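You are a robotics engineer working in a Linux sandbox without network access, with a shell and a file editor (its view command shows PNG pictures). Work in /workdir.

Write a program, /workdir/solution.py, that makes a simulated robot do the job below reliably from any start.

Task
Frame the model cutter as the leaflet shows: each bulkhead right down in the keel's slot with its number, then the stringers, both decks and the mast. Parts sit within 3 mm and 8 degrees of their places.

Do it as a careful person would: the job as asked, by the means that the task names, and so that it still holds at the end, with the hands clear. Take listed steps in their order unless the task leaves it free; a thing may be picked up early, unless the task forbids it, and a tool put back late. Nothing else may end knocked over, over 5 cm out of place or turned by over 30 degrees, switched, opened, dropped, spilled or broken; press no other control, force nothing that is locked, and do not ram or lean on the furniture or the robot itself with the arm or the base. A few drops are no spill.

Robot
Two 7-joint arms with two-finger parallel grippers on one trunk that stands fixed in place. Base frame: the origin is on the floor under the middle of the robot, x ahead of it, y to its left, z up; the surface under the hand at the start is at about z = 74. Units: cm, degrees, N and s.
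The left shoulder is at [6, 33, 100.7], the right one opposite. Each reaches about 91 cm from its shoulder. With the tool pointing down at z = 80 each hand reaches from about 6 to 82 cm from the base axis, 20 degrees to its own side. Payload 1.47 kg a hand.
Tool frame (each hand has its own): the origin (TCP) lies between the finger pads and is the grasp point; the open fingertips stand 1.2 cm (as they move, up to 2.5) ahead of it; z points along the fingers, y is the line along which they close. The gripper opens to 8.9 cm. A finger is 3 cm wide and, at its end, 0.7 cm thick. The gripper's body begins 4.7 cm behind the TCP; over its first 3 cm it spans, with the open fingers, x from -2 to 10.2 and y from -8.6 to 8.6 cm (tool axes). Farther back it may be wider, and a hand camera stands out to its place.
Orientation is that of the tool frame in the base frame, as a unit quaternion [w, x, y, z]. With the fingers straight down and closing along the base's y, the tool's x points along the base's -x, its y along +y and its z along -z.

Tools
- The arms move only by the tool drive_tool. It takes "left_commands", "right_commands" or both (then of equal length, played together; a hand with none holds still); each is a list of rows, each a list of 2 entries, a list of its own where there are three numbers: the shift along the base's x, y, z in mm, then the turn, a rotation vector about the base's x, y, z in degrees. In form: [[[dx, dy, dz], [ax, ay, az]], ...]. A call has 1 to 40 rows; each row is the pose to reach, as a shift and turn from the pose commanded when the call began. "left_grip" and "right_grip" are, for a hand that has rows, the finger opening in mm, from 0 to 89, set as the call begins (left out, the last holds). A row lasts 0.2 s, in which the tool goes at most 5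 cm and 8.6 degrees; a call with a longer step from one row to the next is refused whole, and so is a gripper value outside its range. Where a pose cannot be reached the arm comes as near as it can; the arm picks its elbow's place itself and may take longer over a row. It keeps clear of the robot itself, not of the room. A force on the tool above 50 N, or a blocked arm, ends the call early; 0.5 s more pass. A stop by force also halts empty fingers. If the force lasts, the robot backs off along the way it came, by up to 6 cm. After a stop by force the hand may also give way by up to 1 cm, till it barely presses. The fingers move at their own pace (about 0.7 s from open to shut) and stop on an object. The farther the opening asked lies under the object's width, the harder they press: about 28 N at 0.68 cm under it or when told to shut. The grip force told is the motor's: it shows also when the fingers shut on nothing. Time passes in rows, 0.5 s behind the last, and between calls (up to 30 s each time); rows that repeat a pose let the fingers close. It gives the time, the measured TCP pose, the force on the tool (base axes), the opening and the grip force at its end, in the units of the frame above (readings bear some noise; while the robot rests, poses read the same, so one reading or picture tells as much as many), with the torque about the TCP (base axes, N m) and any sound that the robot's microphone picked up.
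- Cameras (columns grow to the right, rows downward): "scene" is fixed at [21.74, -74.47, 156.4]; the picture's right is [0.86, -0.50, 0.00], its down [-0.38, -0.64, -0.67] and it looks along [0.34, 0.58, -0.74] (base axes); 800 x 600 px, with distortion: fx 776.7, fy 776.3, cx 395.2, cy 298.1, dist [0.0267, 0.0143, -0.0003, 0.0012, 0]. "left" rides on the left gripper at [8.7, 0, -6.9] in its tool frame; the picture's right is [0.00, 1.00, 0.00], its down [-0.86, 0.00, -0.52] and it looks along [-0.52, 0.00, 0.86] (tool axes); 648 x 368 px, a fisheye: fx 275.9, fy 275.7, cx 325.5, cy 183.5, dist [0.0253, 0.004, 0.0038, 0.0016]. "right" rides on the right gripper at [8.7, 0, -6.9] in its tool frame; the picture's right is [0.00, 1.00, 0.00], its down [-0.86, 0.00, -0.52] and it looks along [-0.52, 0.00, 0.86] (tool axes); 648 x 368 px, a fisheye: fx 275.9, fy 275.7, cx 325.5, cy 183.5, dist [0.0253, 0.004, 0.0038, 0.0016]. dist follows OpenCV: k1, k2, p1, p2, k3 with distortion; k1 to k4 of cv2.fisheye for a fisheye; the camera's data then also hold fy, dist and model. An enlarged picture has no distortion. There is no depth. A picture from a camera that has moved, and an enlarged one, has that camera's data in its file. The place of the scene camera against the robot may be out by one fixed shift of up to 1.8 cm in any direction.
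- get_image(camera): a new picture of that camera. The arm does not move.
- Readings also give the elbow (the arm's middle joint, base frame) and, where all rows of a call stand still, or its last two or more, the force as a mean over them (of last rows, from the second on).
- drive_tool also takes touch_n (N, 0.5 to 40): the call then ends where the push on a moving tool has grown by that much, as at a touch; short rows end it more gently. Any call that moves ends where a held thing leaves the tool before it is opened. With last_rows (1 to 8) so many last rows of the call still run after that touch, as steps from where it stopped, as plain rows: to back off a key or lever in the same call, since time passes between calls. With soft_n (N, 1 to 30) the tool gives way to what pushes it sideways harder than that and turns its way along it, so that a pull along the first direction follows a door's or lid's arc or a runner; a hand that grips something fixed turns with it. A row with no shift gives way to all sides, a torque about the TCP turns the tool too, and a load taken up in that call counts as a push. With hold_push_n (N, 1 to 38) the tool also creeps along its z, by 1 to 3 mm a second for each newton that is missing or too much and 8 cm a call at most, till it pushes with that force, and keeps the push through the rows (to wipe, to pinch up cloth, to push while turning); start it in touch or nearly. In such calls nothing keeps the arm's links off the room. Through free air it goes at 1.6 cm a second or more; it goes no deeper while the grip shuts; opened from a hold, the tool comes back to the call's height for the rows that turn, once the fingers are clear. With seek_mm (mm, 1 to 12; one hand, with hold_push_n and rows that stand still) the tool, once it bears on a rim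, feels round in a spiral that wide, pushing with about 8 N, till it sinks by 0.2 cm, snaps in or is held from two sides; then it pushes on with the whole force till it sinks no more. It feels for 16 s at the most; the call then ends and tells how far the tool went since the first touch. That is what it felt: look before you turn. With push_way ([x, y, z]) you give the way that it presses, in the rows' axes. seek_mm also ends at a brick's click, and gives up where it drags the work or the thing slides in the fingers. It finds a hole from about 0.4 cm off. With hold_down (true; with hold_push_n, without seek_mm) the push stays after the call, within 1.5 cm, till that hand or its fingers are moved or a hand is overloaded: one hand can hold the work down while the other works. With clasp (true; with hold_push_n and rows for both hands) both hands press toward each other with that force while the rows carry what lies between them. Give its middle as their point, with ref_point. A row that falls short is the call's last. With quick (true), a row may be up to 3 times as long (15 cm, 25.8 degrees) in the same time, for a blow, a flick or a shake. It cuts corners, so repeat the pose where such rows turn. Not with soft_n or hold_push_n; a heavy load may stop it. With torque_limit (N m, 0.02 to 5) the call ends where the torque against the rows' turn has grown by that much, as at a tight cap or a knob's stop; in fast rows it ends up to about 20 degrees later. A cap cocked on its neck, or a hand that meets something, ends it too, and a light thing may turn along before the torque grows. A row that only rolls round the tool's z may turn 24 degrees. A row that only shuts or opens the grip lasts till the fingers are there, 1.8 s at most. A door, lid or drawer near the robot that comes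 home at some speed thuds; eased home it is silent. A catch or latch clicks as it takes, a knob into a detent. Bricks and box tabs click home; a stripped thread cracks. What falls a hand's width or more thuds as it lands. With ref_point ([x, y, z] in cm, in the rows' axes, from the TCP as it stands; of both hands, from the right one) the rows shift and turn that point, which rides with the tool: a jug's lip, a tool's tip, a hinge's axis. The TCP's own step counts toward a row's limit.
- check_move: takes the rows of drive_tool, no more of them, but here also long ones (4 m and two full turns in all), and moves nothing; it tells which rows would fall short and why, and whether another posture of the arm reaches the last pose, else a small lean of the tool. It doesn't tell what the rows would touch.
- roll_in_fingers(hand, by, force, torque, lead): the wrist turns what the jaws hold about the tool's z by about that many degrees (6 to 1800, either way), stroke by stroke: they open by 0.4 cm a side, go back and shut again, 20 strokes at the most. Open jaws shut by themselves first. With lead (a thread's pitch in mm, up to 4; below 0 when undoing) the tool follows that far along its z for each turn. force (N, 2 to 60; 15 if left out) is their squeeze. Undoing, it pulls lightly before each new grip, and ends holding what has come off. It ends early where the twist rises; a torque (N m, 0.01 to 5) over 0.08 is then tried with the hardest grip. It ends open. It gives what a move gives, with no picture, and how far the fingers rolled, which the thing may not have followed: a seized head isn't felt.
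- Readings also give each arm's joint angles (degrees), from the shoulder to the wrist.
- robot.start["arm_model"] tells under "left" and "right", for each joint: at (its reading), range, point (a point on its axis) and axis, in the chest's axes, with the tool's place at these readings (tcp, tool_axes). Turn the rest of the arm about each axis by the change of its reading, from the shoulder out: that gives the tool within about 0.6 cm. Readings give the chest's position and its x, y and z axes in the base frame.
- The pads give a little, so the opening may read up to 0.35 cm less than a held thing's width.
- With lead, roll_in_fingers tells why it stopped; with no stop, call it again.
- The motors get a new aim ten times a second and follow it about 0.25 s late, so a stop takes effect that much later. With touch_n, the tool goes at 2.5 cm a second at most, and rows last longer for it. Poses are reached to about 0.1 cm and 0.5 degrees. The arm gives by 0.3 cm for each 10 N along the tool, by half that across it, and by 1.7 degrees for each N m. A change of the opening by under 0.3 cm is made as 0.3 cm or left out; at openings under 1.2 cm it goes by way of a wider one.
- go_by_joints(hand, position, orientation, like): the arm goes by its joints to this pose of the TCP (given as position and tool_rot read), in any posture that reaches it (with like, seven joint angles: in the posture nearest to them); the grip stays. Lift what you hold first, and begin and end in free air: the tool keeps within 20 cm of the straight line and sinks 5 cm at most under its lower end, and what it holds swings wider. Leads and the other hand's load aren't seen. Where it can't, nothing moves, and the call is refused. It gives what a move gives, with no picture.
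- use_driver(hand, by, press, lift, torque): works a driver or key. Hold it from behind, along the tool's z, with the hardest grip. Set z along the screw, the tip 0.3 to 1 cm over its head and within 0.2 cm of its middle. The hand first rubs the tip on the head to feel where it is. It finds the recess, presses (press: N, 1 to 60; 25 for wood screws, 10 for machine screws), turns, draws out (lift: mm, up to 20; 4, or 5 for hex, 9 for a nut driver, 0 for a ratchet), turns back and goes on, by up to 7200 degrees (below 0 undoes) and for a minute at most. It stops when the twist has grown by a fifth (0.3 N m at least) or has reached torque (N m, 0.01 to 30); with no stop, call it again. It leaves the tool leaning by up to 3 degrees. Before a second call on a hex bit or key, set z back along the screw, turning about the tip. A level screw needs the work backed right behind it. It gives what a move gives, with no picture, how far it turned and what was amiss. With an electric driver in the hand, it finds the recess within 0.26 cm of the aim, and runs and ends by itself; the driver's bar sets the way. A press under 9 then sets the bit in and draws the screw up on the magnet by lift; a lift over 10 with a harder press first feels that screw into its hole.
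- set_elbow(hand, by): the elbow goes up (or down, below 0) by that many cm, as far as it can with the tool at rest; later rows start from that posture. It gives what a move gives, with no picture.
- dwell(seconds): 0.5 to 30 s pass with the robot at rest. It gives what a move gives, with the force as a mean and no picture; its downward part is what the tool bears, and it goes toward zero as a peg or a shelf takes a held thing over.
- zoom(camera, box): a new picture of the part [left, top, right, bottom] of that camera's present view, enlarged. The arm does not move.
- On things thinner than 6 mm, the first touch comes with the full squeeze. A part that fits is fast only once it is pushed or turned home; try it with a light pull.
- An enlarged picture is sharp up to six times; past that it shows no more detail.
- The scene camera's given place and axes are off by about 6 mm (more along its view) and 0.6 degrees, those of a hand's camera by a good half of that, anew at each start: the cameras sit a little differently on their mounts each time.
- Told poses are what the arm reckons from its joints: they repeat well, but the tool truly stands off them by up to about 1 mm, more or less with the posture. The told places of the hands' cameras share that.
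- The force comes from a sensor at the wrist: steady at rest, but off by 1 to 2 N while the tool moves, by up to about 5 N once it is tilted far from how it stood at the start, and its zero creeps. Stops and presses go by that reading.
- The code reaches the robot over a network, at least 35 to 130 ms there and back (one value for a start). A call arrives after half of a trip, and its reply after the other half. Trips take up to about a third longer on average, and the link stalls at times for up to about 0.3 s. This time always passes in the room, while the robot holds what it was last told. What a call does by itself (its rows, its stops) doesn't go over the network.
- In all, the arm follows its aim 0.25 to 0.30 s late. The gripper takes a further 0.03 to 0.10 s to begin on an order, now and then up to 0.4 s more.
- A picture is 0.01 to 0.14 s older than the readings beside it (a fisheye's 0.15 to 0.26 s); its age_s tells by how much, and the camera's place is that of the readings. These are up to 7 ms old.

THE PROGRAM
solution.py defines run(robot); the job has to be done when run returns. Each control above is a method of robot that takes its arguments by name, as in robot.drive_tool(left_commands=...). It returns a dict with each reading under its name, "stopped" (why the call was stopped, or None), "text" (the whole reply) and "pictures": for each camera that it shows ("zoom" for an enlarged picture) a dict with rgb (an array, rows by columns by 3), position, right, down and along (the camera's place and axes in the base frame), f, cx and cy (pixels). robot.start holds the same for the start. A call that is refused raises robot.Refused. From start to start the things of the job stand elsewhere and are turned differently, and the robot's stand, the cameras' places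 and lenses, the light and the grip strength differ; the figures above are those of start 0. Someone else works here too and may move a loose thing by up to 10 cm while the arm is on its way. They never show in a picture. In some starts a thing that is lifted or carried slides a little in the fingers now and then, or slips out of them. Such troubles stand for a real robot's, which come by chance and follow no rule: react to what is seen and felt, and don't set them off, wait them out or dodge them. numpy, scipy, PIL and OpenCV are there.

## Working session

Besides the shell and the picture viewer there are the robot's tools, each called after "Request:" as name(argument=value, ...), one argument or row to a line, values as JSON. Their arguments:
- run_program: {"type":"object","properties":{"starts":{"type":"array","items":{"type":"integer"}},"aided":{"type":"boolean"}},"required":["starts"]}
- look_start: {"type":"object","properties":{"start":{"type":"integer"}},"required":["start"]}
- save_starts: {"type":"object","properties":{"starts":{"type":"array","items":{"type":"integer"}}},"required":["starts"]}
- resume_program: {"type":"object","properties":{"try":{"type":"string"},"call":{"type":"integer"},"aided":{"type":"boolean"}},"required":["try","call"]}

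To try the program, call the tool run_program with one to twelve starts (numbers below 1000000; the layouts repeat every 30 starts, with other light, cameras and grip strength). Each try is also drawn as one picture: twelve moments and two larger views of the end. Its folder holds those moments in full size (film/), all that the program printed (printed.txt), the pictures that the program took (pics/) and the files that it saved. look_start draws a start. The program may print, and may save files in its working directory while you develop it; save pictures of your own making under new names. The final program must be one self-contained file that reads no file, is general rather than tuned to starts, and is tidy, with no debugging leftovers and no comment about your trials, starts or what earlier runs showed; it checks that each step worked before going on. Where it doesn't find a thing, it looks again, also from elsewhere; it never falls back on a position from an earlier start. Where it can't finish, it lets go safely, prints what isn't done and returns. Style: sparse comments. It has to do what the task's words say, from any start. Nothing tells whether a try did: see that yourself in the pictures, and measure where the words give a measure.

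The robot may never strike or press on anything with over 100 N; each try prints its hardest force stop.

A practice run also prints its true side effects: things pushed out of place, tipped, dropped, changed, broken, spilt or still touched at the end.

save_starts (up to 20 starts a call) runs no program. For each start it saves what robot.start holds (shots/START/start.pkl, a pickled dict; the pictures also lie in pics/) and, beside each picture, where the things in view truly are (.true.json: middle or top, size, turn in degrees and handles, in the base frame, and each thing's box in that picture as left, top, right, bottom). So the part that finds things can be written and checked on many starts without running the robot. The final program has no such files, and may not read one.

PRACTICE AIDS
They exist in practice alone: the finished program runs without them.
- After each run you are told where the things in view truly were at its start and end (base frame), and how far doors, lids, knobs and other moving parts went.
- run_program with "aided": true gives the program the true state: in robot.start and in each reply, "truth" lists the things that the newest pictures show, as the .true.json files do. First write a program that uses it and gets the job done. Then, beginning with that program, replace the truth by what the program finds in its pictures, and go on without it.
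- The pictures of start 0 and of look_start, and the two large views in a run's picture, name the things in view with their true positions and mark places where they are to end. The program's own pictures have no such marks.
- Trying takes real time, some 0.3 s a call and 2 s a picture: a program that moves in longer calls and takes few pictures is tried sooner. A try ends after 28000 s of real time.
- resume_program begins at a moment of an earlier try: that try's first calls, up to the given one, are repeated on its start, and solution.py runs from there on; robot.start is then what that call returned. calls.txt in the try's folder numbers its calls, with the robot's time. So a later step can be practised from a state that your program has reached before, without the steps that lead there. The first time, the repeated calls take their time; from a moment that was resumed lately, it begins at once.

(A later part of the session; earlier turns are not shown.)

```bash
cd /workdir; cat src/i_build.py
```

```text
# ---------------------------------------------------------------- building

NUDGES = np.r_[[(0, 0), (0, 0)], circle(0, 0, 0.15, 4)]


def pose_in_fingers(own, side, part, arm):
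    """The pose of a held part, turned or slid between the pads, that best explains its own and the side picture."""
    pads = arm.pose @ shift(z=tip_length(arm.opening) - 1)
    offset = inverse(pads) @ arm.pose @ part.gripped
    held, guesses = Shape().add(part.shape, offset), []

    def agreement(pose, within=1.5):
        return np.prod([15 + max(evidence([view], held, pose, None, within), 0) for view in (own, side)])

    starts = [pads @ turn(Y, angle) for angle in sorted(spread(48, 3), key=abs)]
    for pose in starts + [pads @ shift(*x * offset[:3, 0]) for x in spread(12, 1.5) if part.ends]:
        moves = lattice(spread(1.2, 0.15), 0, spread(1.8, 0.15), 0, 0, 0) + np.r_[-pose[2, :3] * (1, 0, 1), 0, 0, 0]
        guesses.append(fit([side], held, nearby([side], held, pose, moves, count=1)[0], (0.3, 0.05, 0.3, 1, 3, 1)))
    guesses = (sorted(guesses, key=lambda pose: -evidence([side], held, pose, None))[:4]
               + sorted(guesses, key=lambda pose: -agreement(pose, 4))[:3])
    freedom, moves = (0.3, 0.1, 0.3, 1, 2, 1), lattice(spread(0.24, 0.06), 0, spread(0.42, 0.06), 0, spread(6, 1.2), 0)
    pose = max((fit([own, side], held, guess, freedom) for guess in guesses + [pads]), key=agreement)
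    pose = settle([own, side], held, pose, moves, freedom)[1]
    if part.ends:
        pose = max((pose @ shift(*x * offset[:3, 0]) for x in sorted(spread(2, 0.08), key=abs)), key=agreement)
    return pose @ offset


class Builder(Surveyor):
    def locate(self, arm, part):
        """Corrects the pose of a part that should be in front of the open hand; tells whether it is there."""
        view = arm.look(part.centre + 1.2 * (apply(part.pose, part.corners) - part.centre))
        frame = turned(shift(*part.centre), arm.pose) if part.holder in self.arms else shift(*part.centre)
        play, offset = 0.4 if part.in_doubt else 1, inverse(frame) @ part.pose
        moves = lattice(spread(play, 0.1), spread(play, 0.1), 0, 0, 0, (0,) if part.in_doubt else (-3, 0, 3))
        shape, others = Shape().add(part.shape, offset), self.scenery(arm, part)
        share, frame = settle([view], shape, frame, moves, (0.3, 0.3, 0.03, 0.3, 0.3, 2), others)
        note('locate', part.name, share, show(inverse(part.pose) @ frame @ offset), part.anchored([view], frame @ offset, others))  # dev
        if part.holder is self.rack: s, p = self.refit(arm, [view], self.rack, 0.6); note('  rack', s, show(inverse(self.rack.pose) @ p))  # dev
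        LOG[-1].update(part=frame @ offset, name=part.name)  # dev
        found = share > 0.5 and (part.in_doubt or part.anchored([view], frame @ offset, others))
        if found:
            part.put(frame @ offset, part.holder)
        return found

    def grasp(self, arm, part, grip):
        """Closes the hand on the part, from HOVER in front of it. It backs out again if that does not work."""
        goal, gape = part.pose @ grip.tool, min(grip.width + GAPE, 8.9)
        stopped = arm.move(goal @ shift(z=-3), settle=0, opening=gape, touch_n=5)
        if not stopped and arm.move(goal @ shift(z=0.1), pace=0.2, touch_n=4):
            stopped = (inverse(goal) @ arm.pose)[2, 3] < -0.6
            arm.move(arm.aim @ shift(z=min(tip_length(gape) - tip_length(grip.width), 0) - 0.04), pace=0.2)
        for opening in (grip.width - 0.7, 0) if grip.width > 2 else (0,):
            stopped = stopped or arm.grip(opening) or not max(0.15, grip.width - 0.4) < arm.opening < grip.width + 0.25
        error = inverse(arm.pose) @ goal
        note('grasp', stopped, grip.width, arm.opening, show(error), arm.force)  # dev
        if stopped:
            arm.grip(gape)
            arm.move(goal @ shift(z=-HOVER), pace=1)
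            part.shun(grip)
            return False
        part.holder, part.offset = arm, shift(error[0, 3], 0, error[2, 3]) @ inverse(grip.tool)
        part.gripped, part.measured, part.attempts = part.offset, False, 0
        return True

    def pick(self, part, arm, grip):
        part.haunts = part.haunts[:1] + [part.pose]
        self.take_turn(arm)
        try:
            self.travel(arm, part.pose @ grip.tool @ shift(z=-HOVER))
        except Trouble:
            part.shun(grip)
            raise
        arm.grip(8.9)
        if not (self.locate(arm, part) and self.grasp(arm, part, grip)):
            self.search(part)
            raise Trouble(f"the {part.name} was not as it had been")
        stopped = arm.move(shift(z=HOVER) @ arm.aim, pace=0.7, settle=0)
        if stopped:
            raise Trouble(f"the {part.name} was not lifted: {stopped}")

    def steady(self, arm, view, part):
        """Refits a held part in its own hand's picture; tells whether it is still held as it was."""
        if not arm.holding:
            raise Trouble(f"the {part.name} has slipped out")
        held, down = Shape().add(part.shape, part.gripped), -arm.pose[2, :3]
        aside = 0.02 if part.axis is not None and abs(part.gripped[0, :3] @ part.axis) > 0.7 else 0.2
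        tool = nearby([view], held, arm.pose, lattice(0, spread(0.2, 0.02), 0, 0, 0, 0), count=1)[0]
        slides = [np.r_[far * down + x * X, 0, 0, 0] for far in np.arange(-0.3, 2.5, 0.04) for x in spread(aside, 0.05)]
        share, tool = settle([view], held, tool, slides, (aside / 4, 0.05, 0.1, 0.3, 1, 0.3))
        note('held', part.name, share, show(inverse(arm.pose) @ tool), part.anchored([view], tool @ part.gripped))  # dev
        LOG[-1].update(part=tool @ part.gripped, name=part.name)  # dev
        if share < 0.45 or gap(tool, arm.pose)[0] > 0.2 or not part.anchored([view], tool @ part.gripped):
            return False
        part.put(tool @ part.gripped, arm)
        return True

    def measure(self, arm, part):
        """Finds how a part lies in the fingers, with the other hand's camera looking at it from the side."""
        helper, hand = self.other(arm), blocks(hand_boxes(arm.opening))

        def merit(yaw):
            eye = (helper.facing(part.centre, 28, downward(yaw, 22)) @ helper.eye)[:3, 3]
            shown = ~hand.hides(apply(part.offset, part.cloud[::5]), apply(inverse(arm.pose), eye))
            ray = unit(part.centre - eye)
            return shown.mean() * (0.3 + abs(ray @ arm.pose[:3, 1])) + 0.3 * ray @ unit(part.centre - helper.shoulder)

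        yaws = sorted(heading(arm.pose[:3, 1]) + np.arange(0, 360, 30), key=merit, reverse=True)
        for choice in (yaws[:4], yaws[2:7]):
            if not self.viewpoint(helper, part.centre, 28, choice, 22):
                continue
            own, side = (hand.look(around(part.centre - 2 * Z, 4 + np.ptp(part.corners) / 2)) for hand in (arm, helper))
            if not arm.holding:
                raise Trouble(f"the {part.name} has slipped out")
            first, ours = self.refit(arm, [own], self.keel, 0.4)
            second, theirs = self.refit(helper, [side], self.keel, 0.4)
            if min(first, second) > 0.6:
                self.keel.put(ours)
                side.told = ours @ inverse(theirs) @ side.told
            side.screen = self.scenery(helper, part).add(side.screen)
            pose = pose_in_fingers(own, side, part, arm)
            note('measure', part.name, first, second, support([own], part.shape, pose), support([side], part.shape, pose), show(inverse(arm.pose @ part.gripped) @ pose), part.anchored([own], pose), part.anchored([side], pose))  # dev
            LOG[-1].update(part=pose, name=part.name, told=side.told)  # dev
            LOG[-2].update(part=pose, name=part.name)  # dev
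            if support([side], part.shape, pose, None, 1.5)[0] > 0.5 and part.anchored([own, side], pose):
                part.put(pose, arm)
                part.gripped, part.in_doubt, part.measured = part.offset, False, True
                return
        part.in_doubt = False
        raise Trouble(f"cannot see how the {part.name} lies in the fingers")

    def hand_over(self, part, giver, grip, meeting):
        taker = self.other(giver)
        self.park(taker)
        self.travel(giver, meeting @ inverse(part.offset))
        if not self.steady(giver, giver.look(apply(part.pose, part.corners)), part) and not part.measured:
            return self.measure(giver, part)
        part.in_doubt = True
        self.travel(taker, part.pose @ grip.tool @ shift(z=-HOVER))
        taker.grip(8.9)
        if not giver.holding:
            raise Trouble(f"the {part.name} has slipped out")
        if not (self.locate(taker, part) and self.grasp(taker, part, grip)):
            return self.measure(giver, part)
        giver.grip(giver.opening + GAPE)
        giver.move(giver.aim @ shift(z=-HOVER), pace=0.7)
        return None

    def sight(self, arm, part, place):
        """Finds the keel and the held part in one picture; tells whether the part is still held as it was."""
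        view = arm.look(np.r_[apply(part.pose, part.corners), around((self.keel.pose @ place)[:3, 3], 5)])
        steady = self.steady(arm, view, part)
        share, keel = self.refit(arm, [view], self.keel, 0.6)
        note('  keel', share, show(inverse(self.keel.pose) @ keel), self.exposure(arm, [view], self.keel))  # dev
        LOG[-1].update(keel=keel)  # dev
        if share > 0.6:
            self.keel.put(keel)
        elif self.exposure(arm, [view], self.keel) > 50:
            self.hunt([self.keel], self.keel.centre)
            raise Trouble("the keel was not where it had been")
        return steady

    def insert(self, part, arm, place, drop):
        def over(up, nudge=(0, 0)):
            return shift(*nudge, up) @ self.keel.pose @ place @ inverse(part.offset)

        def height():
            return part.centre[2] - apply(self.keel.pose @ place, part.middle)[2]

        def back_off():
            arm.move(shift(z=HOVER - height()) @ arm.aim, pace=0.7)
            return self.measure(arm, part)

        self.take_turn(arm)
        self.travel(arm, over(HOVER))
        trusted = part.measured and not part.in_doubt
        if not (self.sight(arm, part, place) or trusted) or part.in_doubt:
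            return self.measure(arm, part)
        if arm.move(over(part.mouth + 1), touch_n=5) or not (self.sight(arm, part, place) or trusted):
            return back_off()
        nudge = NUDGES[part.blocked % len(NUDGES)]
        arm.move(over(part.mouth + 0.6, nudge), pace=0.3, settle=1)
        arm.move(over(drop or -0.6, nudge), pace=0.13, touch_n=8)
        note('  push', nudge, drop, show(inverse(self.keel.pose @ place) @ part.pose), arm.force)  # dev
        if height() > drop + 0.25 and arm.holding:
            part.blocked += 1
            return back_off()
        arm.grip(max(arm.opening + RELEASE, 1.25))
        part.put(self.keel.pose @ place, self.keel)
        arm.move(arm.aim @ shift(z=2 - HOVER), pace=0.7)
        if drop:
            self.press(arm, part)
        arm.grip(8.9)
        if not self.seated(arm, arm.look(apply(part.pose, 1.3 * part.corners)), part):
            self.search(part)
        return None

    def press(self, arm, part):
        """Pushes a bulkhead right down with the shut fingers."""
        top = part.pose @ shift(z=part.corners[:, 2].max() + tip_length(0))
        pose = min((top @ downward(yaw) for yaw in (0, 180)), key=lambda pose: gap(pose, arm.aim)[1])
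        if gap(pose, arm.aim)[1] < 35 and arm.reaches(pose, shift(z=5) @ pose):
            arm.move(shift(z=2.5) @ pose, opening=0, touch_n=5)
            arm.move(shift(z=-0.4) @ pose, pace=0.25, touch_n=5)
            note('  press', show(inverse(pose) @ arm.pose))  # dev
            arm.move(shift(z=4) @ pose)

    def seated(self, arm, view, part):
        """Whether the picture shows the part in its place."""
        place = self.refit(arm, [view], self.keel, 0.3)[1] @ part.offset
        moves = lattice(spread(0.6, 0.05), spread(0.1, 0.05), np.arange(0, 0.9, 0.1), 0, 0, 0)
        others = self.scenery(arm, part)
        share, pose = settle([view], part.shape, place, moves, (0.05, 0.05, 0.05, 0.5, 0.5, 1), others)
        distance, angle = gap(place, pose)
        note('SEATED', part.name, share, show(inverse(place) @ pose), part.anchored([view], pose, others))  # dev
        LOG[-1].update(part=pose, name=part.name)  # dev
        return share > 0.55 and distance < 0.2 and angle < 4 and part.anchored([view], pose, others)

    def set_down(self, part, arm):
        """Lays a held part as flat as it will go on the barest place among the kit."""
        points, corners = self.obstacles(), box_corners(self.outline(arm))
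        spots = [spot for spot in itertools.product(*[np.arange(*ends, 2.0) for ends in AREA])
                 if cv2.pointPolygonTest(self.ground, spot, True) > 2]
        bareness = cKDTree(points[:, :2]).query(spots)[0]
        ways = []
        for k, yaw, lean in itertools.product(np.argsort(-bareness)[:40], range(0, 360, 45), LEANS):
            pose = downward(yaw, lean)
            centre, low = apply(pose @ part.offset, part.middle), apply(pose, corners)[:, 2].min()
            ways.append((centre[2] - low - bareness[k], shift(*(spots[k] - centre[:2]), TABLE - low) @ pose))
        self.take_turn(arm)
        for _, pose in sorted(ways, key=first_item):
            if (self.room(arm, pose, points) > 1 and self.overreach(apply(pose, corners)) < 0
                    and arm.reaches(pose, shift(z=HOVER) @ pose)):
                self.travel(arm, shift(z=HOVER) @ pose)
                arm.move(shift(z=-1) @ pose, touch_n=3)
                arm.grip(arm.opening + 2)
                part.lose()
                return arm.move(shift(z=HOVER) @ arm.aim)
        raise Trouble(f"there is no room to set the {part.name} down")

    def make_room(self, part):
        """For a part that no hand can take: picks up what hems it in, or pushes it into the open."""
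        loose = [other for other in self.known(part) if other in self.parts and other.holder is not self.keel]
        ahead = [other for other in loose if {part, other} <= set(self.bulkheads) and Plan(self, other).takeable()]
        waiting = Deferred(f"the {part.name} has to wait for the other bulkheads")
        if ahead and Plan(self, part, without=ahead).takeable():
            raise waiting
        for other in [other for other in loose if Plan(self, part, without=[other]).takeable()]:
            self.search(other)
            if way := Plan(self, other).first_grip():
                note('UNBLOCK', other.name)  # dev
                return self.pick(other, *way)
        plan = Push(self, part)
        if not plan.tried and (way := plan.tipping()):
            self.tip(part, *way)
        elif len(part.pushed) < 12 and (way := plan.best(0.5 if ahead else -2)):
            note('PUSH', part.name, plan.why, plan.count, way[1], show(way[2]), show(way[3]))  # dev
            self.push(part, *way)
        elif ahead:
            raise waiting
        else:
            self.search(part)
            raise Trouble(f"no hand can take the {part.name}")
        return self.search(part)

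    def tip(self, part, arm, pose, move):
        """Sets the shut fingertips on a leaning bulkhead and draws its top over."""
        note('TIP', show(pose), move)  # dev
        part.pushed.append((part.centre, heading(move)))
        self.take_turn(arm)
        arm.grip(0)
        self.travel(arm, shift(z=HOVER) @ pose)
        if not arm.move(shift(z=0.6) @ pose, touch_n=4) and arm.move(shift(z=-0.5) @ pose, pace=0.1, touch_n=2.5):
            arm.move(shift(*move) @ arm.aim, pace=0.3, settle=0, hold_push_n=4)
        arm.move(shift(z=HOVER) @ arm.aim, pace=0.7)

    def push(self, part, arm, opening, start, end):
        """Lowers the fingertips behind a part and slides it along, until something resists."""
        way = unit((end - start)[:3, 3])
        part.pushed.append((part.centre, heading(way)))
        self.take_turn(arm)
        arm.grip(opening)
        self.travel(arm, shift(z=HOVER) @ start)
        if not arm.move(shift(z=1) @ start, touch_n=4) and not arm.move(start, pace=0.2, touch_n=3):
            arm.move(end, pace=0.35, touch_n=3.5)
            note('  pushed', gap(arm.pose, start)[0], gap(arm.pose, end)[0], arm.force)  # dev
            arm.move(shift(*-min(0.4, gap(arm.aim, start)[0]) * way) @ arm.aim, pace=0.3)
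        else: note('  landed', show(inverse(start) @ arm.pose), arm.force)  # dev
        arm.move(shift(z=HOVER) @ arm.aim, pace=0.7)

    def advance(self, part):
        """Takes the next step that the part needs."""
        for other in self.parts:
            if other is not part and other.holder in self.arms:
                return self.set_down(other, other.holder)
        if part.offset is None:
            return self.search(part)
        plan, arm = Plan(self, part), part.holder
        if arm not in self.arms:
            way = plan.first_grip()
            if way is None:
                return self.make_room(part)
            note('PICK', part.name, way[0].side, way[1].cost, way[1].width, show(way[1].tool), tilt(part.pose @ way[1].tool))  # dev
            return self.pick(part, *way)
        held = Grip(inverse(part.offset), arm.opening, play=0)
        part.attempts += 1
        if part.attempts <= 6:
            if way := plan.landing(arm, held):
                return self.insert(part, arm, *way)
            if way := plan.handover(arm, held, 1) or plan.handover(arm, held, 2):
                note('PASS', part.name, way[0].cost, way[0].width, show(way[0].tool), show(way[1]))  # dev
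                return self.hand_over(part, arm, *way)
        note('SET DOWN', part.name, part.attempts)  # dev
        return self.set_down(part, arm)

    def regroup(self):
        """After a mishap: notes a part that is gone and gets the hands into free air."""
        for arm in self.arms:
            for part in self.on(arm):
                if not arm.holding:
                    part.lose()
            if clearance(self.outline(arm), arm.pose, self.obstacles()) < 1.5 or arm.pose[2, 3] < TABLE + 7:
                arm.move(shift(z=HOVER - 2) @ arm.aim, pace=0.7, touch_n=10)

    def fit_part(self, part):
        mishaps, patience = [], part.blocked + len(NUDGES)
        for _ in range(30):
            if part.holder is self.keel or part.blocked >= patience or any(mishaps.count(one) > 2 for one in mishaps):
                break
            try:
                self.advance(part)
            except Trouble as trouble:
                print(trouble)
                note('TROUBLE', trouble)  # dev
                mishaps += [str(trouble)] * (3 if isinstance(trouble, Deferred) else 1)
                self.regroup()
        if part.holder in self.arms:
            self.set_down(part, part.holder)

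    def review(self, parts):
        """Looks along the keel from both sides. A part that does not show in its place is searched for."""
        unseen = [part for part in parts if part.holder is self.keel]
        along = heading(self.keel.pose[:3, 0])
        for yaw, x in itertools.product((along + 60, along + 240), (-13, 0, 13)):
            near = [part for part in unseen if abs(part.offset[0, 3] - x) < 6.5]
            point = apply(self.keel.pose, (x, 0, 8))
            arm = self.nearer_arm(point)
            if near and self.viewpoint(arm, point, 27, (yaw, yaw + 60, yaw - 30, yaw + 90)):
                view = arm.look(around(point, 10))
                unseen = [part for part in unseen if part not in near or not self.seated(arm, view, part)]
        for part in unseen:
            with contextlib.suppress(Trouble):
                self.search(part)

    def build(self):
        self.survey()
        on_top = []
        for stage in (self.bulkheads, self.stringers, self.decks, [self.mast]):
            due = stage if stage is self.bulkheads else on_top + stage
            for _ in range(3):
                for part in due:
                    self.fit_part(part)
                self.review(due)
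                if all(part.holder is self.keel for part in due):
                    break
            else:
                raise Trouble("a part cannot be fitted")
            on_top = [part for part in due if part not in self.bulkheads]

    def stand_clear(self, arm):
        """Lets go of what the hand still holds, gently, and takes the hand away."""
        for part in self.on(arm):
            arm.move(shift(z=TABLE - arm.pose[2, 3]) @ arm.aim, touch_n=3)
            arm.grip(arm.opening + 2)
            part.lose()
        self.regroup()
        self.park(arm)


def run(robot):
    builder = Builder(robot)
    WORLD.append(builder)  # dev
    for step in [builder.build] + [functools.partial(builder.stand_clear, arm) for arm in builder.arms]:
        try:
            step()
        except Trouble as trouble:
            print(f"giving up: {trouble}")
    missing = [part.name for part in builder.parts if part.holder is not builder.keel]
    print("not done: " + ", ".join(missing) if missing else "the cutter is framed")
```

```bash
cd /workdir; for n in 69 70 73; do echo == $n; grep -n "short\|TROUBLE\|measure\|PUSH\|PASS\|SET DOWN\|UNBLOCK\|TIP" runs/033_start$n/notes.txt | cut -c1-200; done
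```

```text
== 69
56:[31 186] measure bulkhead 2 0.93 0.96 (0.84 105) (0.94 205) [0.03 -0.01 -0.3 -0.12 0.02 -0.04] True True
164:[73 677] measure second stringer 0.94 0.90 (0.70 87) (0.43 146) [-0.16 0.01 -0.05 0.63 0.53 0] True True
189:[91 800] measure first stringer 0.87 0.91 (0.87 113) (0.83 193) [-0.06 0 0.07 -0.16 0.1 -0.09] True True
201:[98 851] measure second stringer 0.91 0.89 (0.68 112) (0.87 193) [-0.04 0.01 0.05 0.09 0.24 -0.03] True True
240:[118 1023] measure mast 0.85 0.95 (0.77 78) (0.95 66) [-0.09 0.03 0.3 0.09 0.25 -0] True True
255:[128 1092] measure mast 0.84 0.72 (0.73 90) (0.76 67) [0.03 -0 -0.02 0.1 0 0] True True
270:[138 1160] measure mast 0.87 0.93 (0.67 87) (0.82 68) [-0.06 -0 -0 0.05 0.46 0] True True
== 70
47:[25 139] measure bulkhead 1 0.97 0.97 (1.00 56) (0.99 111) [0.52 0.02 0.03 0.18 0.51 0.02] True True
116:[52 482] measure bulkhead 7 0.98 0.96 (0.90 163) (0.89 342) [0.03 -0.01 -0.26 -0.22 -0.36 -0.29] True True
141:[63 592] TROUBLE the bulkhead 9 was not as it had been
147:[67 622] measure bulkhead 9 0.98 0.98 (0.97 60) (0.98 180) [-0 0 -0.01 -0.26 -0.03 -0.43] True True
171:[78 714] measure first stringer 0.96 0.94 (0.84 107) (0.89 180) [-0.09 0.01 -0.15 -0.55 0.76 -0.25] True True
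== 73
53:[32 179] measure bulkhead 2 0.90 0.93 (0.71 105) (0.86 199) [-0.01 0 -0.27 0.4 -0.03 0.07] True True
67:[39 250] measure bulkhead 3 0.91 0.95 (0.63 147) (0.74 347) [0.04 -0.01 -0.38 -0.27 0.2 -0.01] True True
81:[46 313] measure bulkhead 4 0.92 0.90 (0.71 164) (0.80 380) [0 0 -0.52 0.26 -0.53 -0.17] True True
213:[103 909] measure mast 0.77 0.91 (0.86 56) (0.93 68) [-0.01 0.02 0.18 0.22 -0.08 -0] True True
```

```bash
cd /workdir; cat src/d_arm.py src/f_bench.py
```

```text
# ---------------------------------------------------------------- the arms

class Trouble(Exception):
    """A step has not worked."""


class NoWay(Trouble):
    """A move cannot be made from here."""


class Deferred(Trouble):
    """There is no use in trying this part again at once."""


class Chain:
    """An arm's joints. The third stays at zero, which keeps the elbow up."""

    def __init__(self, model, chest):
        self.rest = np.array(model["at"])
        self.limits = np.array(model["range"])
        self.points = apply(chest, model["point"])
        self.axes = unit(np.array(model["axis"]) @ chest[:3, :3].T)
        self.tool = chest @ frame_of(model["tcp"], model["tool_axes"])

    def forward(self, angles):
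        pose, points, axes = np.eye(4), [], []
        for point, axis, change in zip(self.points, self.axes, angles - self.rest):
            points.append(apply(pose, point))
            axes.append(pose[:3, :3] @ axis)
            step = turn(axis, change)
            step[:3, 3] = point - step[:3, :3] @ point
            pose = pose @ step
        return pose @ self.tool, np.array(points), np.array(axes)

    def limbs(self, angles):
        """Points along the middle of the upper arm and the forearm."""
        shoulder, elbow, wrist = self.forward(angles)[1][[1, 3, 5]]
        return np.r_[np.linspace(shoulder, elbow, 8), np.linspace(elbow, wrist, 14)]

    def posture(self, goal):
        """Joint angles for this pose of the tool, or None where the arm would be near a limit or its wrist low."""
        shoulder = self.points[0]
        wrist = goal[:3, 3] - 24.7 * goal[:3, 2] - shoulder
        if np.linalg.norm(wrist) > 73:
            return None
        angles = vec(-np.sign(shoulder[1]) * heading(wrist), 10, 0, 100, 0, 70, 0)
        free = [0, 1, 3, 4, 5, 6]
        for step in range(40):
            pose, points, axes = self.forward(angles)
            error = np.r_[goal[:3, 3] - pose[:3, 3], 20 * np.radians(rotvec(goal @ inverse(pose)))]
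            if step == 0:
                angles[6] += np.degrees(error[3:] @ axes[6] / 20)
                continue
            if np.abs(error).max() < 0.02:
                angles[6] = wrap(angles[6])
                room = np.minimum(angles - self.limits[:, 0], self.limits[:, 1] - angles)
                return angles if room.min() > 8 and angles[3] > 32 and points[5, 2] > TABLE + 13.5 else None
            slope = np.hstack([np.cross(axes, pose[:3, 3] - points), 20 * axes]).T[:, free]
            change = np.degrees(np.linalg.solve(slope.T @ slope + 0.5 * np.eye(6), slope.T @ error))
            angles[free] += change * min(1, 20 / np.abs(change).max())
        return None


def downward(yaw, lean=0.0):
    """Fingers down; a lean above zero swings them away from the camera's side."""
    return turn(Z, yaw) @ turn(Y, 180 - lean)


def tip_length(opening):
    """How far the fingers end ahead of the TCP; they swing on links."""
    return np.sqrt(5.5 ** 2 - (opening / 2 - 0.9) ** 2) - 3.0


def hand_boxes(opening):
    """The hand as boxes in the tool frame, rows of lower and upper corners; the last eight are the fingers."""
    tip, inner = tip_length(opening), opening / 2
    boxes = [((-4.5, -6, -30), (4.5, 6, -7.7)), ((-6.2, -2.2, -13), (11.7, 2.2, -7.7)),
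             ((6, -2, -7.7), (11.7, 2, -5.8)), ((-2, -5.7, -7.7), (3.6, 5.7, -4.7)),
             ((-1.6, -inner - 4.4, -9), (1.6, inner + 4.4, -4.7))]
    for width, back, front in ((0.72, tip - 0.7, tip), (1.3, tip - 3.2, tip - 0.6), (3.0, tip - 5, tip - 3.2),
                               (4.4, -4.7, tip - 5)):
        boxes += [((-1.55, inner, back), (1.55, inner + width, front)),
                  ((-1.55, -inner - width, back), (1.55, -inner, front))]
    return np.array(boxes)


def blocks(boxes):
    shape = Shape()
    for low, high in boxes:
        shape.block(rectangle(low[0], high[0], low[1], high[1]), low[2], high[2])
    return shape


class Arm:
    def __init__(self, robot, side, readings):
        self.robot, self.side, self.readings = robot, side, readings
        chest = frame_of(readings["chest position"], readings["chest axes"])
        self.chain = Chain(readings["arm_model"][side], chest)
        self.shoulder, self.mount = self.chain.points[0], np.eye(4)
        self.aim = self.pose
        self.lens = readings["pictures"][side]
        self.eye = inverse(self.pose) @ camera_frame(self.lens)

    @property
    def pose(self):
        w, x, y, z = self.readings[self.side + "_tool_rot"]
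        return frame_of(self.readings[self.side + "_position"], Rotation.from_quat([x, y, z, w]).as_matrix().T)

    @property
    def angles(self):
        return np.array(self.readings[self.side + "_joint angles"])

    @property
    def limbs(self):
        return self.chain.limbs(self.angles)

    @property
    def opening(self):
        return self.readings[self.side + "_gripper_width"]

    @property
    def holding(self):
        return self.opening > 0.15

    def reaches(self, *poses):
        return all(self.chain.posture(pose) is not None for pose in poses)

    def call(self, control, **arguments):
        try:
            reply = getattr(self.robot, control)(**arguments)
        except self.robot.Refused as refusal:
            raise NoWay(f"the robot refused a move: {refusal}") from refusal
        self.readings.update(reply)
        return reply

    def drive(self, rows, goal, opening=None, **options):
        """Plays rows of six numbers and tells why they stopped, if they did."""
        options[self.side + "_commands"] = [[(10 * row[:3]).tolist(), row[3:].tolist()] for row in rows]
        if opening is not None:
            options[self.side + "_grip"] = float(np.clip(10 * opening, 0, 89))
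        stopped = self.call("drive_tool", **options)["stopped"]
        distance, angle = gap(self.pose, goal)
        self.aim = self.pose if stopped or distance > 0.3 or angle > 1.5 else goal
        return stopped

    def move(self, goal, pace=2.5, settle=2, **options):
        """Goes straight to the pose, by `pace` cm a row."""
        while True:
            start = self.aim
            change = np.r_[goal[:3, 3] - start[:3, 3], rotvec(goal @ inverse(start))]
            count = int(np.ceil(max(np.linalg.norm(change[:3]) / pace, np.linalg.norm(change[3:]) / 7, 1)))
            rows = [change * k / count for k in range(1, count + 1)]
            if count + settle <= 40:
                return self.drive(rows + [change] * settle, goal, **options)
            stopped = self.drive(rows[:30], shift(*rows[29][:3]) @ turned(start, turn(rows[29][3:])), **options)
            if stopped:
                return stopped

    def grip(self, opening):
        return self.drive([np.zeros(6)] * 2, self.aim, opening)

    def swing(self, goal, angles):
        """Goes to the pose by the joints, through free air; a wide arc is taken in two legs."""
        postures = np.linspace(self.angles, angles, 9)
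        path = np.array([self.chain.forward(posture)[0][:3, 3] for posture in postures])
        bulge = np.linalg.norm(path - np.linspace(path[0], path[-1], 9), axis=1).max()
        if bulge > 16 or path[:, 2].min() < path[[0, -1], 2].min() - 3.5:
            return self.swing(self.chain.forward(postures[4])[0], postures[4]) or self.swing(goal, angles)
        x, y, z, w = Rotation.from_matrix(goal[:3, :3]).as_quat().tolist()
        stopped = self.call("go_by_joints", hand=self.side, position=goal[:3, 3].tolist(), orientation=[w, x, y, z],
                            like=angles.tolist())["stopped"]
        self.aim = self.pose if stopped or gap(self.pose, goal)[0] > 0.3 else goal
        return stopped

    def facing(self, point, distance, attitude):
        """The pose of the tool, turned as `attitude`, that has the point in the middle of the picture."""
        return shift(*(point - attitude[:3, :3] @ apply(self.eye, distance * Z))) @ turned(np.eye(4), attitude)

    def look(self, points=None):
        """A picture, enlarged to these points if there are any."""
        if points is None:
            picture = self.call("get_image", camera=self.side)["pictures"][self.side]
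        else:
            uv = pixels(self.lens, apply(inverse(self.pose @ self.eye @ self.mount), points))
            rows, columns = self.lens["rgb"].shape[:2]
            half = np.clip(np.ptp(uv, axis=0).max() / 2 + 12, 60, 150)
            middle = np.clip((uv.min(0) + uv.max(0)) / 2, half, (columns - half, rows - half))
            box = np.r_[middle - half, middle + half].astype(int).tolist()
            picture = self.call("zoom", camera=self.side, box=box)["pictures"]["zoom"]
        fingers = blocks(hand_boxes(self.opening)[-8:] + ((-0.1, -0.06, 0), (0.1, 0.06, 0.1)))
        told = camera_frame(picture)
        told[:3, 3] += self.pose[:3, 3] - (told @ inverse(self.eye))[:3, 3]
        return View(picture, told, self.mount, Shape().add(fingers, self.pose))


# ---------------------------------------------------------------- the bench, and moving about over it

CRUISE = TABLE + 17
LIMB = 3.5
DETOURS = sorted(itertools.product((0, 3, 7, 12), (0, 4, -4, 9, -9), (0, 7)), key=lambda way: np.abs(way).sum())


class Bench:
    def __init__(self, robot):
        readings = dict(robot.start)
        self.right, self.left = self.arms = [Arm(robot, side, readings) for side in ("right", "left")]
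        self.keel, self.rack = Thing("keel", keel_shape()), Thing("rack", rack_shape())
        self.bulkheads = [bulkhead(number) for number in BULKHEADS]
        self.stringers = [stringer("first stringer"), stringer("second stringer")]
        self.decks = [deck("fore deck", [(-3.7, 0.8), (-1.1, 2.5), (3.7, 3.8)], 1.75, -14.9),
                      deck("aft deck", [(-3.5, 4.4), (1.3, 3.4), (3.5, 2.6)], -1.55, 14.7)]
        self.mast = mast()
        self.parts = self.bulkheads + self.stringers + self.decks + [self.mast]
        self.ground, self.corner = None, (37, -47)

    def other(self, arm):
        return self.left if arm is self.right else self.right

    def nearer_arm(self, point):
        return min(self.arms, key=lambda arm: np.linalg.norm(point - arm.shoulder) - 15 * (arm is self.right))

    def known(self, *but):
        return [thing for thing in [self.keel, self.rack] + self.parts if thing.offset is not None and thing not in but]

    def on(self, holder):
        return [part for part in self.parts if part.holder is holder]

    def places(self, part):
        """The poses on the keel that are open to the part."""
        filled = [apply(other.offset, other.middle) for other in self.on(self.keel) if other is not part]
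        return [seat @ symmetry for seat in part.seats for symmetry in part.symmetries
                if all(np.linalg.norm(apply(seat, part.middle) - middle) > 1 for middle in filled)]

    def obstacles(self, *but):
        standing = [thing for thing in self.known(*but) if thing.holder not in self.arms]
        return np.concatenate([np.zeros((0, 3))] + [apply(thing.pose, thing.cloud) for thing in standing])

    def widen_ground(self):
        """The ground is as much of the table as the kit has been seen to cover."""
        points = np.float32(self.obstacles()[:, None, :2])
        self.ground = cv2.convexHull(points if self.ground is None else np.r_[self.ground, points])

    def scenery(self, arm, *but):
        """All that can hide something from this arm's camera, as one shape."""
        other = self.other(arm)
        return together(self.known(*but)).add(blocks(hand_boxes(other.opening)), other.pose)

    def lookalikes(self, part):
        """The edges of known things that the part's colour does not rule out."""
        if part.hues is PALE:
            return together(self.known(part, self.rack), edges=True)
        return together(self.known(part), edges=True).add(rack_seams(), self.rack.pose)

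    def outline(self, arm):
        """The hand and its load as boxes in the tool frame."""
        loads = [apply(part.offset, part.corners) for part in self.on(arm)]
        return np.concatenate([hand_boxes(arm.opening)] + [[(load.min(0), load.max(0))] for load in loads])

    def overreach(self, points):
        """How far the points go into the room behind the keel, where the leaflets stand."""
        if self.keel.offset is None:
            return -np.inf
        return np.max(points[..., 0] - self.keel.pose[0, 3] - 12 - 0.45 * (points[..., 2] - TABLE))

    def fenced(self, boxes, pose):
        """How far the boxes are from the room past the bench's near right corner, where a tall chest stands."""
        x, y = self.corner
        return separation(boxes, pose, np.array([[(x - 90, y - 90, 0), (x, y, TABLE + 28)]]), np.eye(4))

    def aloft(self, points):
        """Whether the points are over whatever else may stand on the bench."""
        return points[:, 2].min() > CRUISE - 3.5 and self.overreach(points) < 1.5

    def room(self, arm, pose, points):
        """How far the hand and its load would be, at this pose, from the points, the chest and the other arm."""
        boxes, other = self.outline(arm), self.other(arm)
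        return min(clearance(boxes, pose, points), clearance(swollen(boxes, LIMB), pose, other.limbs),
                   self.fenced(boxes, pose) + 1, separation(boxes, pose, self.outline(other), other.pose))

    def elbowroom(self, arm, angles):
        """How far the arm's links would be, in this posture, from the other arm."""
        limbs, other = arm.chain.limbs(angles), self.other(arm)
        return min(clearance(swollen(self.outline(other), LIMB), other.pose, limbs),
                   np.linalg.norm(limbs[:, None] - other.limbs, axis=2).min() - 3 * LIMB)

    def gates(self, arm, pose, points):
        """Poses in free air with a straight way to this one, and the arm's postures there; the nearest first."""
        corners = apply(pose, box_corners(self.outline(arm)))
        lift, inward = max(CRUISE - corners[:, 2].min(), 0), unit((arm.shoulder - pose[:3, 3]) * (1, 1, 0))
        tight = min(self.room(arm, pose, points) - 0.05, 0.8)
        for up, nearer, back in DETOURS:
            move = (lift + up) * Z + nearer * inward - back * pose[:3, 2]
            move -= max(self.overreach(corners + move) + 0.5, 0) * X
            gate = shift(*move) @ pose
            if self.room(arm, gate, points) > 2:
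                angles = arm.angles if gap(gate, arm.aim)[0] < 0.1 and pose is arm.aim else arm.chain.posture(gate)
                if angles is not None and all(self.room(arm, shift(*share * move) @ pose, points) >= tight
                                              for share in np.linspace(0.15, 0.9, 6)):
                    yield gate, angles

    def route(self, arm, goal):
        """Two gates with a free swing between them."""
        points, corners = self.obstacles(), box_corners(self.outline(arm))
        ends = self.gates(arm, arm.aim, points), self.gates(arm, goal, points)
        starts, stops = [], []

        def free(angles):
            pose = arm.chain.forward(angles)[0]
            return (self.aloft(apply(pose, corners)) and self.room(arm, pose, points) > 1.8
                    and self.elbowroom(arm, angles) > 1.8)

        for count in (1, 3, 12):
            starts += itertools.islice(ends[0], count)
            stops += itertools.islice(ends[1], count)
            for (start, first), (stop, last) in itertools.product(starts, stops):
                if all(free(angles) for angles in np.linspace(first, last, 26)[1:]):
                    return start, stop, last
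        raise NoWay(f"there is no free way for the {arm.side} arm")

    def fly(self, arm, goal):
        distance, angle = gap(arm.aim, goal)
        if distance < 2 and angle < 10:
            stopped = arm.move(goal, touch_n=10)
        else:
            start, stop, angles = self.route(arm, goal)
            stopped = gap(start, arm.aim)[0] > 0.1 and arm.move(start, settle=0)
            stopped = stopped or arm.swing(stop, angles) or arm.move(goal, touch_n=12)
        if stopped or gap(arm.pose, goal)[0] > 0.5:
            note('short', stopped, show(inverse(goal) @ arm.pose), arm.angles)  # dev
            raise Trouble(f"the {arm.side} arm did not get to its goal")

    def travel(self, arm, goal):
        """Takes the hand and its load to the pose, over everything on the bench."""
        try:
            self.fly(arm, goal)
        except NoWay as trouble:
            note('detour', trouble)  # dev
            self.fly(arm, shift(44, np.sign(arm.shoulder[1]) * 22, TABLE + 36) @ downward(180))
            self.fly(arm, goal)

    def park(self, arm):
        rest = shift(38, np.sign(arm.shoulder[1]) * 44, TABLE + 34) @ downward(180)
        if gap(arm.pose, rest)[0] > 2:
            self.travel(arm, rest)

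    def take_turn(self, arm):
        if not self.on(self.other(arm)):
            self.park(self.other(arm))

    def viewpoint(self, arm, point, distance, yaws, lean=0):
        """Brings the camera to face the point, with the first of these yaws that the arm can take."""
        self.take_turn(arm)
        if arm.opening < 8.5 and not self.on(arm):
            arm.grip(8.9)
        outward, points = unit((point - arm.shoulder) * (1, 1, 0)), self.obstacles()
        corners, tries = box_corners(self.outline(arm)), 0
        for tilt, yaw in itertools.product((0, 12, -12, 24, 36), yaws):
            pose = arm.facing(point, distance, turn(np.cross(outward, Z), tilt) @ downward(yaw, lean))
            if (tries < 3 and self.aloft(apply(pose, corners)) and self.room(arm, pose, points) > 2
                    and arm.reaches(pose)):
                tries += 1
                with contextlib.suppress(Trouble):
                    self.travel(arm, pose)
                if np.all(gap(arm.pose, pose) < vec(5, 12)):
                    return True
        return False
```

```bash
cd /workdir; cat src/g_survey.py; sed -n 1,40p src/a_geom.py
```

```text
# ---------------------------------------------------------------- finding things

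AREA = ((18, 88), (-58, 32))
SPOTS = [(52, -14), (40, -14), (54, -40), (40, -38), (70, -40), (52, 14), (40, 12), (68, 14), (64, -14)]
PATCHES = list(itertools.product(range(30, 80, 15), range(-48, 20, 16)))
SOCKET = shift(19, 4.8, 0.8)


def nearest_first(spots, point):
    return [tuple(point[:2])] + sorted(spots, key=lambda spot: np.hypot(*(spot - point[:2])))


def squared(part, pose):
    """The pose without the slight tilt that a fit leaves in a part which lies flat."""
    if len(part.symmetries) > 4:
        pose = pose @ turn(Z, heading(pose[2]))
    axes = np.r_[pose[:3, :3].T, -pose[:3, :3].T]
    upright = axes[axes[:, 2].argmax()]
    return about(apply(pose, part.middle), swivel(upright, Z)) @ pose if angle_between(upright, Z) < 2 else pose


class Surveyor(Bench):
    def body(self, arm, thing):
        """The thing with all that stands on it, in its own frame, and the rest of the bench."""
        riders = self.on(thing)
        shape = Shape().add(thing.shape)
        for part in riders:
            shape.add(part.shape, part.offset, edges=thing is self.rack)
        return shape, self.scenery(arm, thing, *riders)

    def refit(self, arm, views, stand, play):
        """The support for the keel or the rack within `play` of where it was, and its pose in these pictures."""
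        shape, others = self.body(arm, stand)
        moves = lattice(spread(play, 0.1), spread(play, 0.1), 0, 0, 0, 0)
        return match(views, shape, level(stand.pose), moves, (0.3, 0.3, 0.05, 0.1, 0.1, 1), others)

    def exposure(self, arm, views, stand):
        """How many points of the stand's edges should show in these pictures."""
        shape, others = self.body(arm, stand)
        return sum(len(view.trace(shape, stand.pose, others)[0]) for view in views)

    def spot(self, arm, view, thing):
        """Searches a wide picture for a thing that stands on the table.

        Gives whether it was found and, if not, perhaps a place worth a closer look.
        """
        shape, others = self.body(arm, thing)
        corners, loose = thing.corners, (0.5, 0.5, 0.3, 0.5, 0.5, 3)
        ends = [corners[side * corners[:, 0] > 0.8 * np.max(side * corners[:, 0])] for side in (-1, 1)]
        moves = lattice(spread(1.2, 0.3), spread(0.9, 0.3), 0, 0, 0, (-2, 0, 2))
        taken, found = self.obstacles(thing, *self.on(thing)), []
        for score, pose in sweep(view, thing.shape, shift(z=TABLE), AREA, others):
            if score > 0.3 and clearance(np.array([[thing.middle] * 2]), pose, taken) > 0.8:
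                if self.on(thing) and pose[:3, 0] @ thing.pose[:3, 0] < 0:
                    pose = pose @ turn(Z, 180)
                pose = fit([view], shape, nearby([view], shape, pose, moves, others, 1)[0], loose, others, (4, 2))
                share = support([view], shape, pose, others)[0]
                note(' spot', thing.name, score, share, show(pose))  # dev
                if share > 0.35:
                    found.append((score if thing is self.rack else share, pose))
        for _, pose in sorted(found, key=first_item, reverse=True)[:1 if thing is self.rack else 2]:
            if min(view.shows(apply(pose, end)).mean() for end in ends) < 0.6:
                return False, pose[:3, 3]
            small = np.ptp(view.project(apply(pose, corners)), axis=0).max() < 220
            views = [arm.look(apply(pose, corners)) if small else view]
            pose = fit(views, shape, pose, loose, others)
            if support(views, shape, pose, others, 1.2)[0] > (0.45 if thing is self.rack else 0.72):
                thing.put(level(pose))
                return True, None
        return False, None

    def hunt(self, things, near=None):
        """Looks for the things from one place over the bench after another."""
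        spots = SPOTS if near is None else nearest_first(SPOTS, near)
        queue = [(spot, yaws, True) for yaws in ((180,), (90, -90)) for spot in spots]
        while queue:
            spot, yaws, planned = queue.pop(0)
            point = vec(spot[0], spot[1], TABLE)
            arm = self.nearer_arm(point)
            if self.viewpoint(arm, point, 40 if 180 in yaws else 33, yaws, -25):
                view = arm.look()
                results = [self.spot(arm, view, thing) for thing in things]
                things = [thing for thing, (found, _) in zip(things, results) if not found]
                if not things:
                    return
                queue[:0] = [(hint, yaws, False) for _, hint in results if hint is not None and planned][:1]
        raise Trouble("cannot find the " + " and the ".join(thing.name for thing in things))

    def calibrate(self, arm):
        """Finds how the camera sits on its hand from pictures of the keel taken all round."""
        for _ in range(3):
            ends = apply(self.keel.pose, [(-11, 0, 4), (11, 0, 4)])
            point = min(ends, key=lambda end: np.linalg.norm(end - arm.shoulder))
            bearing = heading(point - arm.shoulder) + 180
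            found = []
            for yaw in (bearing - 135, bearing - 45, bearing + 45, bearing + 135):
                if self.viewpoint(arm, point, 27, (yaw, yaw + 20, yaw - 20)):
                    view, (shape, others) = arm.look(around(point, 10)), self.body(arm, self.keel)
                    moves = lattice(spread(1.6, 0.1), spread(1.6, 0.1), (-0.5, 0, 0.5), 0, 0, 0)
                    share, pose = match([view], shape, level(self.keel.pose), moves, (1, 1, 1, 1, 1, 2), others)
                    if share > 0.6:
                        found.append((view, pose))
            if len(found) >= 3:
                mount, pose, miss = hand_eye(found, self.keel.shape, level(self.keel.pose))
                note('calibrate', arm.side, len(found), miss)  # dev
                if miss < 0.15:
                    arm.mount[:] = mount
                    return self.keel.put(pose)
            self.hunt([self.keel], self.keel.centre)
        raise Trouble(f"the {arm.side} camera's pictures of the keel do not agree")

    def read_rack(self):
        """Tells by their outlines which bulkhead stands where, and at which end the mast is."""
        stands = [shift(x, y, 0.8) for x in (-11.8, 0, 11.8) for y in (-4.8, 0, 4.8)]
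        scores, poses, masts = np.zeros((9, 9)), {}, []
        for column, yaw in enumerate((180, None, 0)):
            point = apply(self.rack.pose @ stands[3 * column + 1], (0 if yaw is None else 2 - yaw / 45, 0, 4))
            arm, across = self.nearer_arm(point), heading(self.rack.pose[:3, 1])
            if not self.viewpoint(arm, point, 28, sorted((across, across + 180), key=lambda yaw: -abs(wrap(yaw)))):
                return False
            view, rack = arm.look(around(point, 10)), together([self.rack])
            moves, freedom = lattice(spread(1.5, 0.1), spread(1.2, 0.1), 0, 0, 0, 0), (0.3, 0.3, 0.05, 0.5, 0.5, 2)
            for k, (j, part) in itertools.product(range(3 * column, 3 * column + 3), enumerate(self.bulkheads)):
                guess = self.rack.pose @ stands[k] @ shift(z=BULKHEADS[j + 1][1])
                scores[k, j], poses[k, j] = match([view], part.shape, guess, moves, freedom, rack, 1)
            if yaw is not None:
                guess = self.rack.pose @ turn(Z, yaw) @ SOCKET
                masts.append(match([view], self.mast.shape, guess, moves, freedom[:5] + (0,), rack) + (yaw,))
        rows, columns = linear_sum_assignment(-scores)
        share, _, yaw = max(masts, key=first_item)
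        note('rack', scores[rows, columns], columns + 1, share)  # dev
        if min(scores[rows, columns].min(), share) < 0.55:
            return False
        found = [apply(inverse(self.rack.pose), poses[k, j][:3, 3])[:2] for k, j in zip(rows, columns)]
        self.rack.put(self.rack.pose @ overlay([stand[:2, 3] for stand in stands], found) @ turn(Z, yaw))
        for k, j in zip(rows, columns):
            self.bulkheads[j].put(level(poses[k, j], TABLE + 0.8 + BULKHEADS[j + 1][1]), self.rack)
        self.mast.put(self.rack.pose @ SOCKET, self.rack)
        return True

    def survey(self):
        self.hunt([self.keel])
        for arm in (self.left, self.right):
            self.calibrate(arm)
        for aside in (None, 0, 4, -4):
            self.hunt([self.rack], None if aside is None else self.rack.centre + aside)
            if self.read_rack():
                break
        else:
            raise Trouble("cannot tell the bulkheads apart")
        self.hunt(self.stringers + self.decks)
        self.widen_ground()
        self.corner = self.ground.min((0, 1)) - (2.5, 1.5)

    def views_round(self, part, point):
        """Pictures of a place from three sides, with the edges of all other things left out."""
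        arm, views = self.nearer_arm(point), []
        for yaw in (180, 60, -60):
            if self.viewpoint(arm, point, 30, (yaw, yaw + 25, yaw - 25)):
                views.append(arm.look(around(point, 13)))
        if len(views) < 2:
            return []
        for stand in (self.keel, self.rack):
            if self.exposure(arm, views, stand) > 400:
                share, pose = self.refit(arm, views, stand, 0.4)
                note('  stand', stand.name, share, show(inverse(stand.pose) @ pose))  # dev
                if share < 0.5:
                    self.hunt([stand], stand.centre)
                    share, pose = self.refit(arm, views, stand, 0.8)
                if share > 0.6:
                    stand.put(pose)
        for view in views:
            view.blank(self.lookalikes(part))
        return views

    def rests(self, part, pose, others):
        """Whether the part could lie so: borne by the table or by other things, and not inside them."""
        points = apply(pose, part.cloud)
        propped = cKDTree(self.obstacles(part)).query(points)[0] < 0.45
        borne, overhang = points[propped | (points[:, 2] < TABLE + 0.35), :2], 4 if propped.sum() > 15 else 1.5
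        if not len(borne) or points[:, 2].min() < TABLE - 0.35 or others.encloses(points).mean() >= 0.3:
            return False
        return cv2.pointPolygonTest(cv2.convexHull(np.float32(borne)), points.mean(0)[:2], True) > -overhang

    def credence(self, part, pose, views, others):
        """How well the pictures' edges and colours bear out the part at this pose."""
        if not self.rests(part, pose, others):
            return 0
        points = apply(pose, part.cloud)
        shown = np.concatenate([view.shows(points, others) for view in views])
        colours = np.concatenate([sample(view.rgb, view.project(points)) for view in views])
        painted = np.tile(part.painted, len(views))
        wood, paint = colours[shown & ~painted], colours[shown & painted]
        if len(wood) < 20 or timber(wood, part.hues).mean() < 0.5:
            return 0
        if len(paint) > 20 and np.median(warmth(wood)) < np.median(warmth(paint)) + 0.15:
            return 0
        share = support(views, part.shape, pose, others, 1.5)[0]
        if part.axis is not None:
            share = min(share, 0.25 + support(views, part.shape.across(part.axis), pose, others, 1.5)[0])
        return share * min(1, 2 * shown.mean()) ** 0.5

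    def identify(self, part, views, point, guesses):
        """The part's likeliest pose in these pictures, after its credence."""
        others, moves = together(self.known(part)), lattice(*[spread(0.6, 0.15)] * 3, 0, 0, 0)
        found, guesses = [(0, None)], guesses if part.offset is None else guesses + [part.pose]

        def weigh(poses):
            if found[0][0] < 0.72:
                found.extend((self.credence(part, pose, views, others), pose) for pose in poses)
                found.sort(key=first_item, reverse=True)
                note('  identify', part.name, len(found), found[0][0], found[0][1] is not None and show(found[0][1]))  # dev

        weigh(settle(views, part.shape, guess, moves, (0.3, 0.3, 0.3, 4, 4, 4), others, (10, 5, 3, 2))[1]
              for guess in guesses if np.linalg.norm(apply(guess, part.middle) - point) < 20)
        weigh((plate_poses if part.axis is None else rod_poses)(views, part, point, others))
        for pose in [pose for credence, pose in found[:3] if credence > 0.25]:
            tilted = [pose @ about(part.middle, twist(move)) for move in lattice(0, 0, 0, *[spread(9, 9)] * 3)]
            weigh(match(views, part.shape, guess, moves, LOOSE, others, 1, (10, 5, 3, 2))[1] for guess in tilted)
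        if found[0][1] is not None: [e.update(part=found[0][1], name=part.name) for e in LOG[-len(views):]]  # dev
        return found[0]

    def examine(self, part, point, guesses):
        """Looks for the part round a point, and again round the part itself if it lies off the middle."""
        for _ in range(3):
            views = self.views_round(part, point)
            credence, pose = self.identify(part, views, point, guesses) if views else (0, None)
            if credence < 0.42:
                break
            if np.linalg.norm(apply(pose, part.middle) - point) < 4:
                if credence < 0.55:
                    break
                part.put(squared(part, pose))
                part.in_doubt = True
                self.widen_ground()
                for place in self.places(part):
                    if part.fits(self.keel.pose @ place, pose):
                        part.put(self.keel.pose @ place, self.keel)
                return True
            point, guesses = apply(pose, part.middle), [pose]
        return False

    def search(self, part):
        """Finds a part that may lie any way round, beginning where it was last seen."""
        if part.offset is not None and self.examine(part, part.centre, []):
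            return
        part.lose()
        guesses = [self.keel.pose @ seat for seat in part.seats] + part.haunts
        for spot in nearest_first(PATCHES, part.last_seen):
            if self.examine(part, vec(*spot, TABLE + 3), guesses):
                return
        raise Deferred(f"cannot find the {part.name}")
"""Frames the model cutter: nine bulkheads, two stringers, both decks and the mast.

Every part has an edge model that is fitted to the hand cameras' pictures. Units: cm, degrees, N.
"""
import contextlib
import functools
import itertools

import cv2
import numpy as np
from scipy.optimize import least_squares, linear_sum_assignment
from scipy.spatial import cKDTree
from scipy.spatial.transform import Rotation

X, Y, Z = np.eye(3)


# ---------------------------------------------------------------- rigid motions

def first_item(pair):
    return pair[0]


def vec(*values):
    return np.array(values, float)


def unit(v):
    return v / (np.linalg.norm(v, axis=-1, keepdims=True) + 1e-12)


def shift(x=0.0, y=0.0, z=0.0):
    pose = np.eye(4)
    pose[:3, 3] = x, y, z
    return pose


def turn(axis, degrees=1.0):
    pose = np.eye(4)
    pose[:3, :3] = cv2.Rodrigues(np.radians(degrees) * np.asarray(axis, float))[0]
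```

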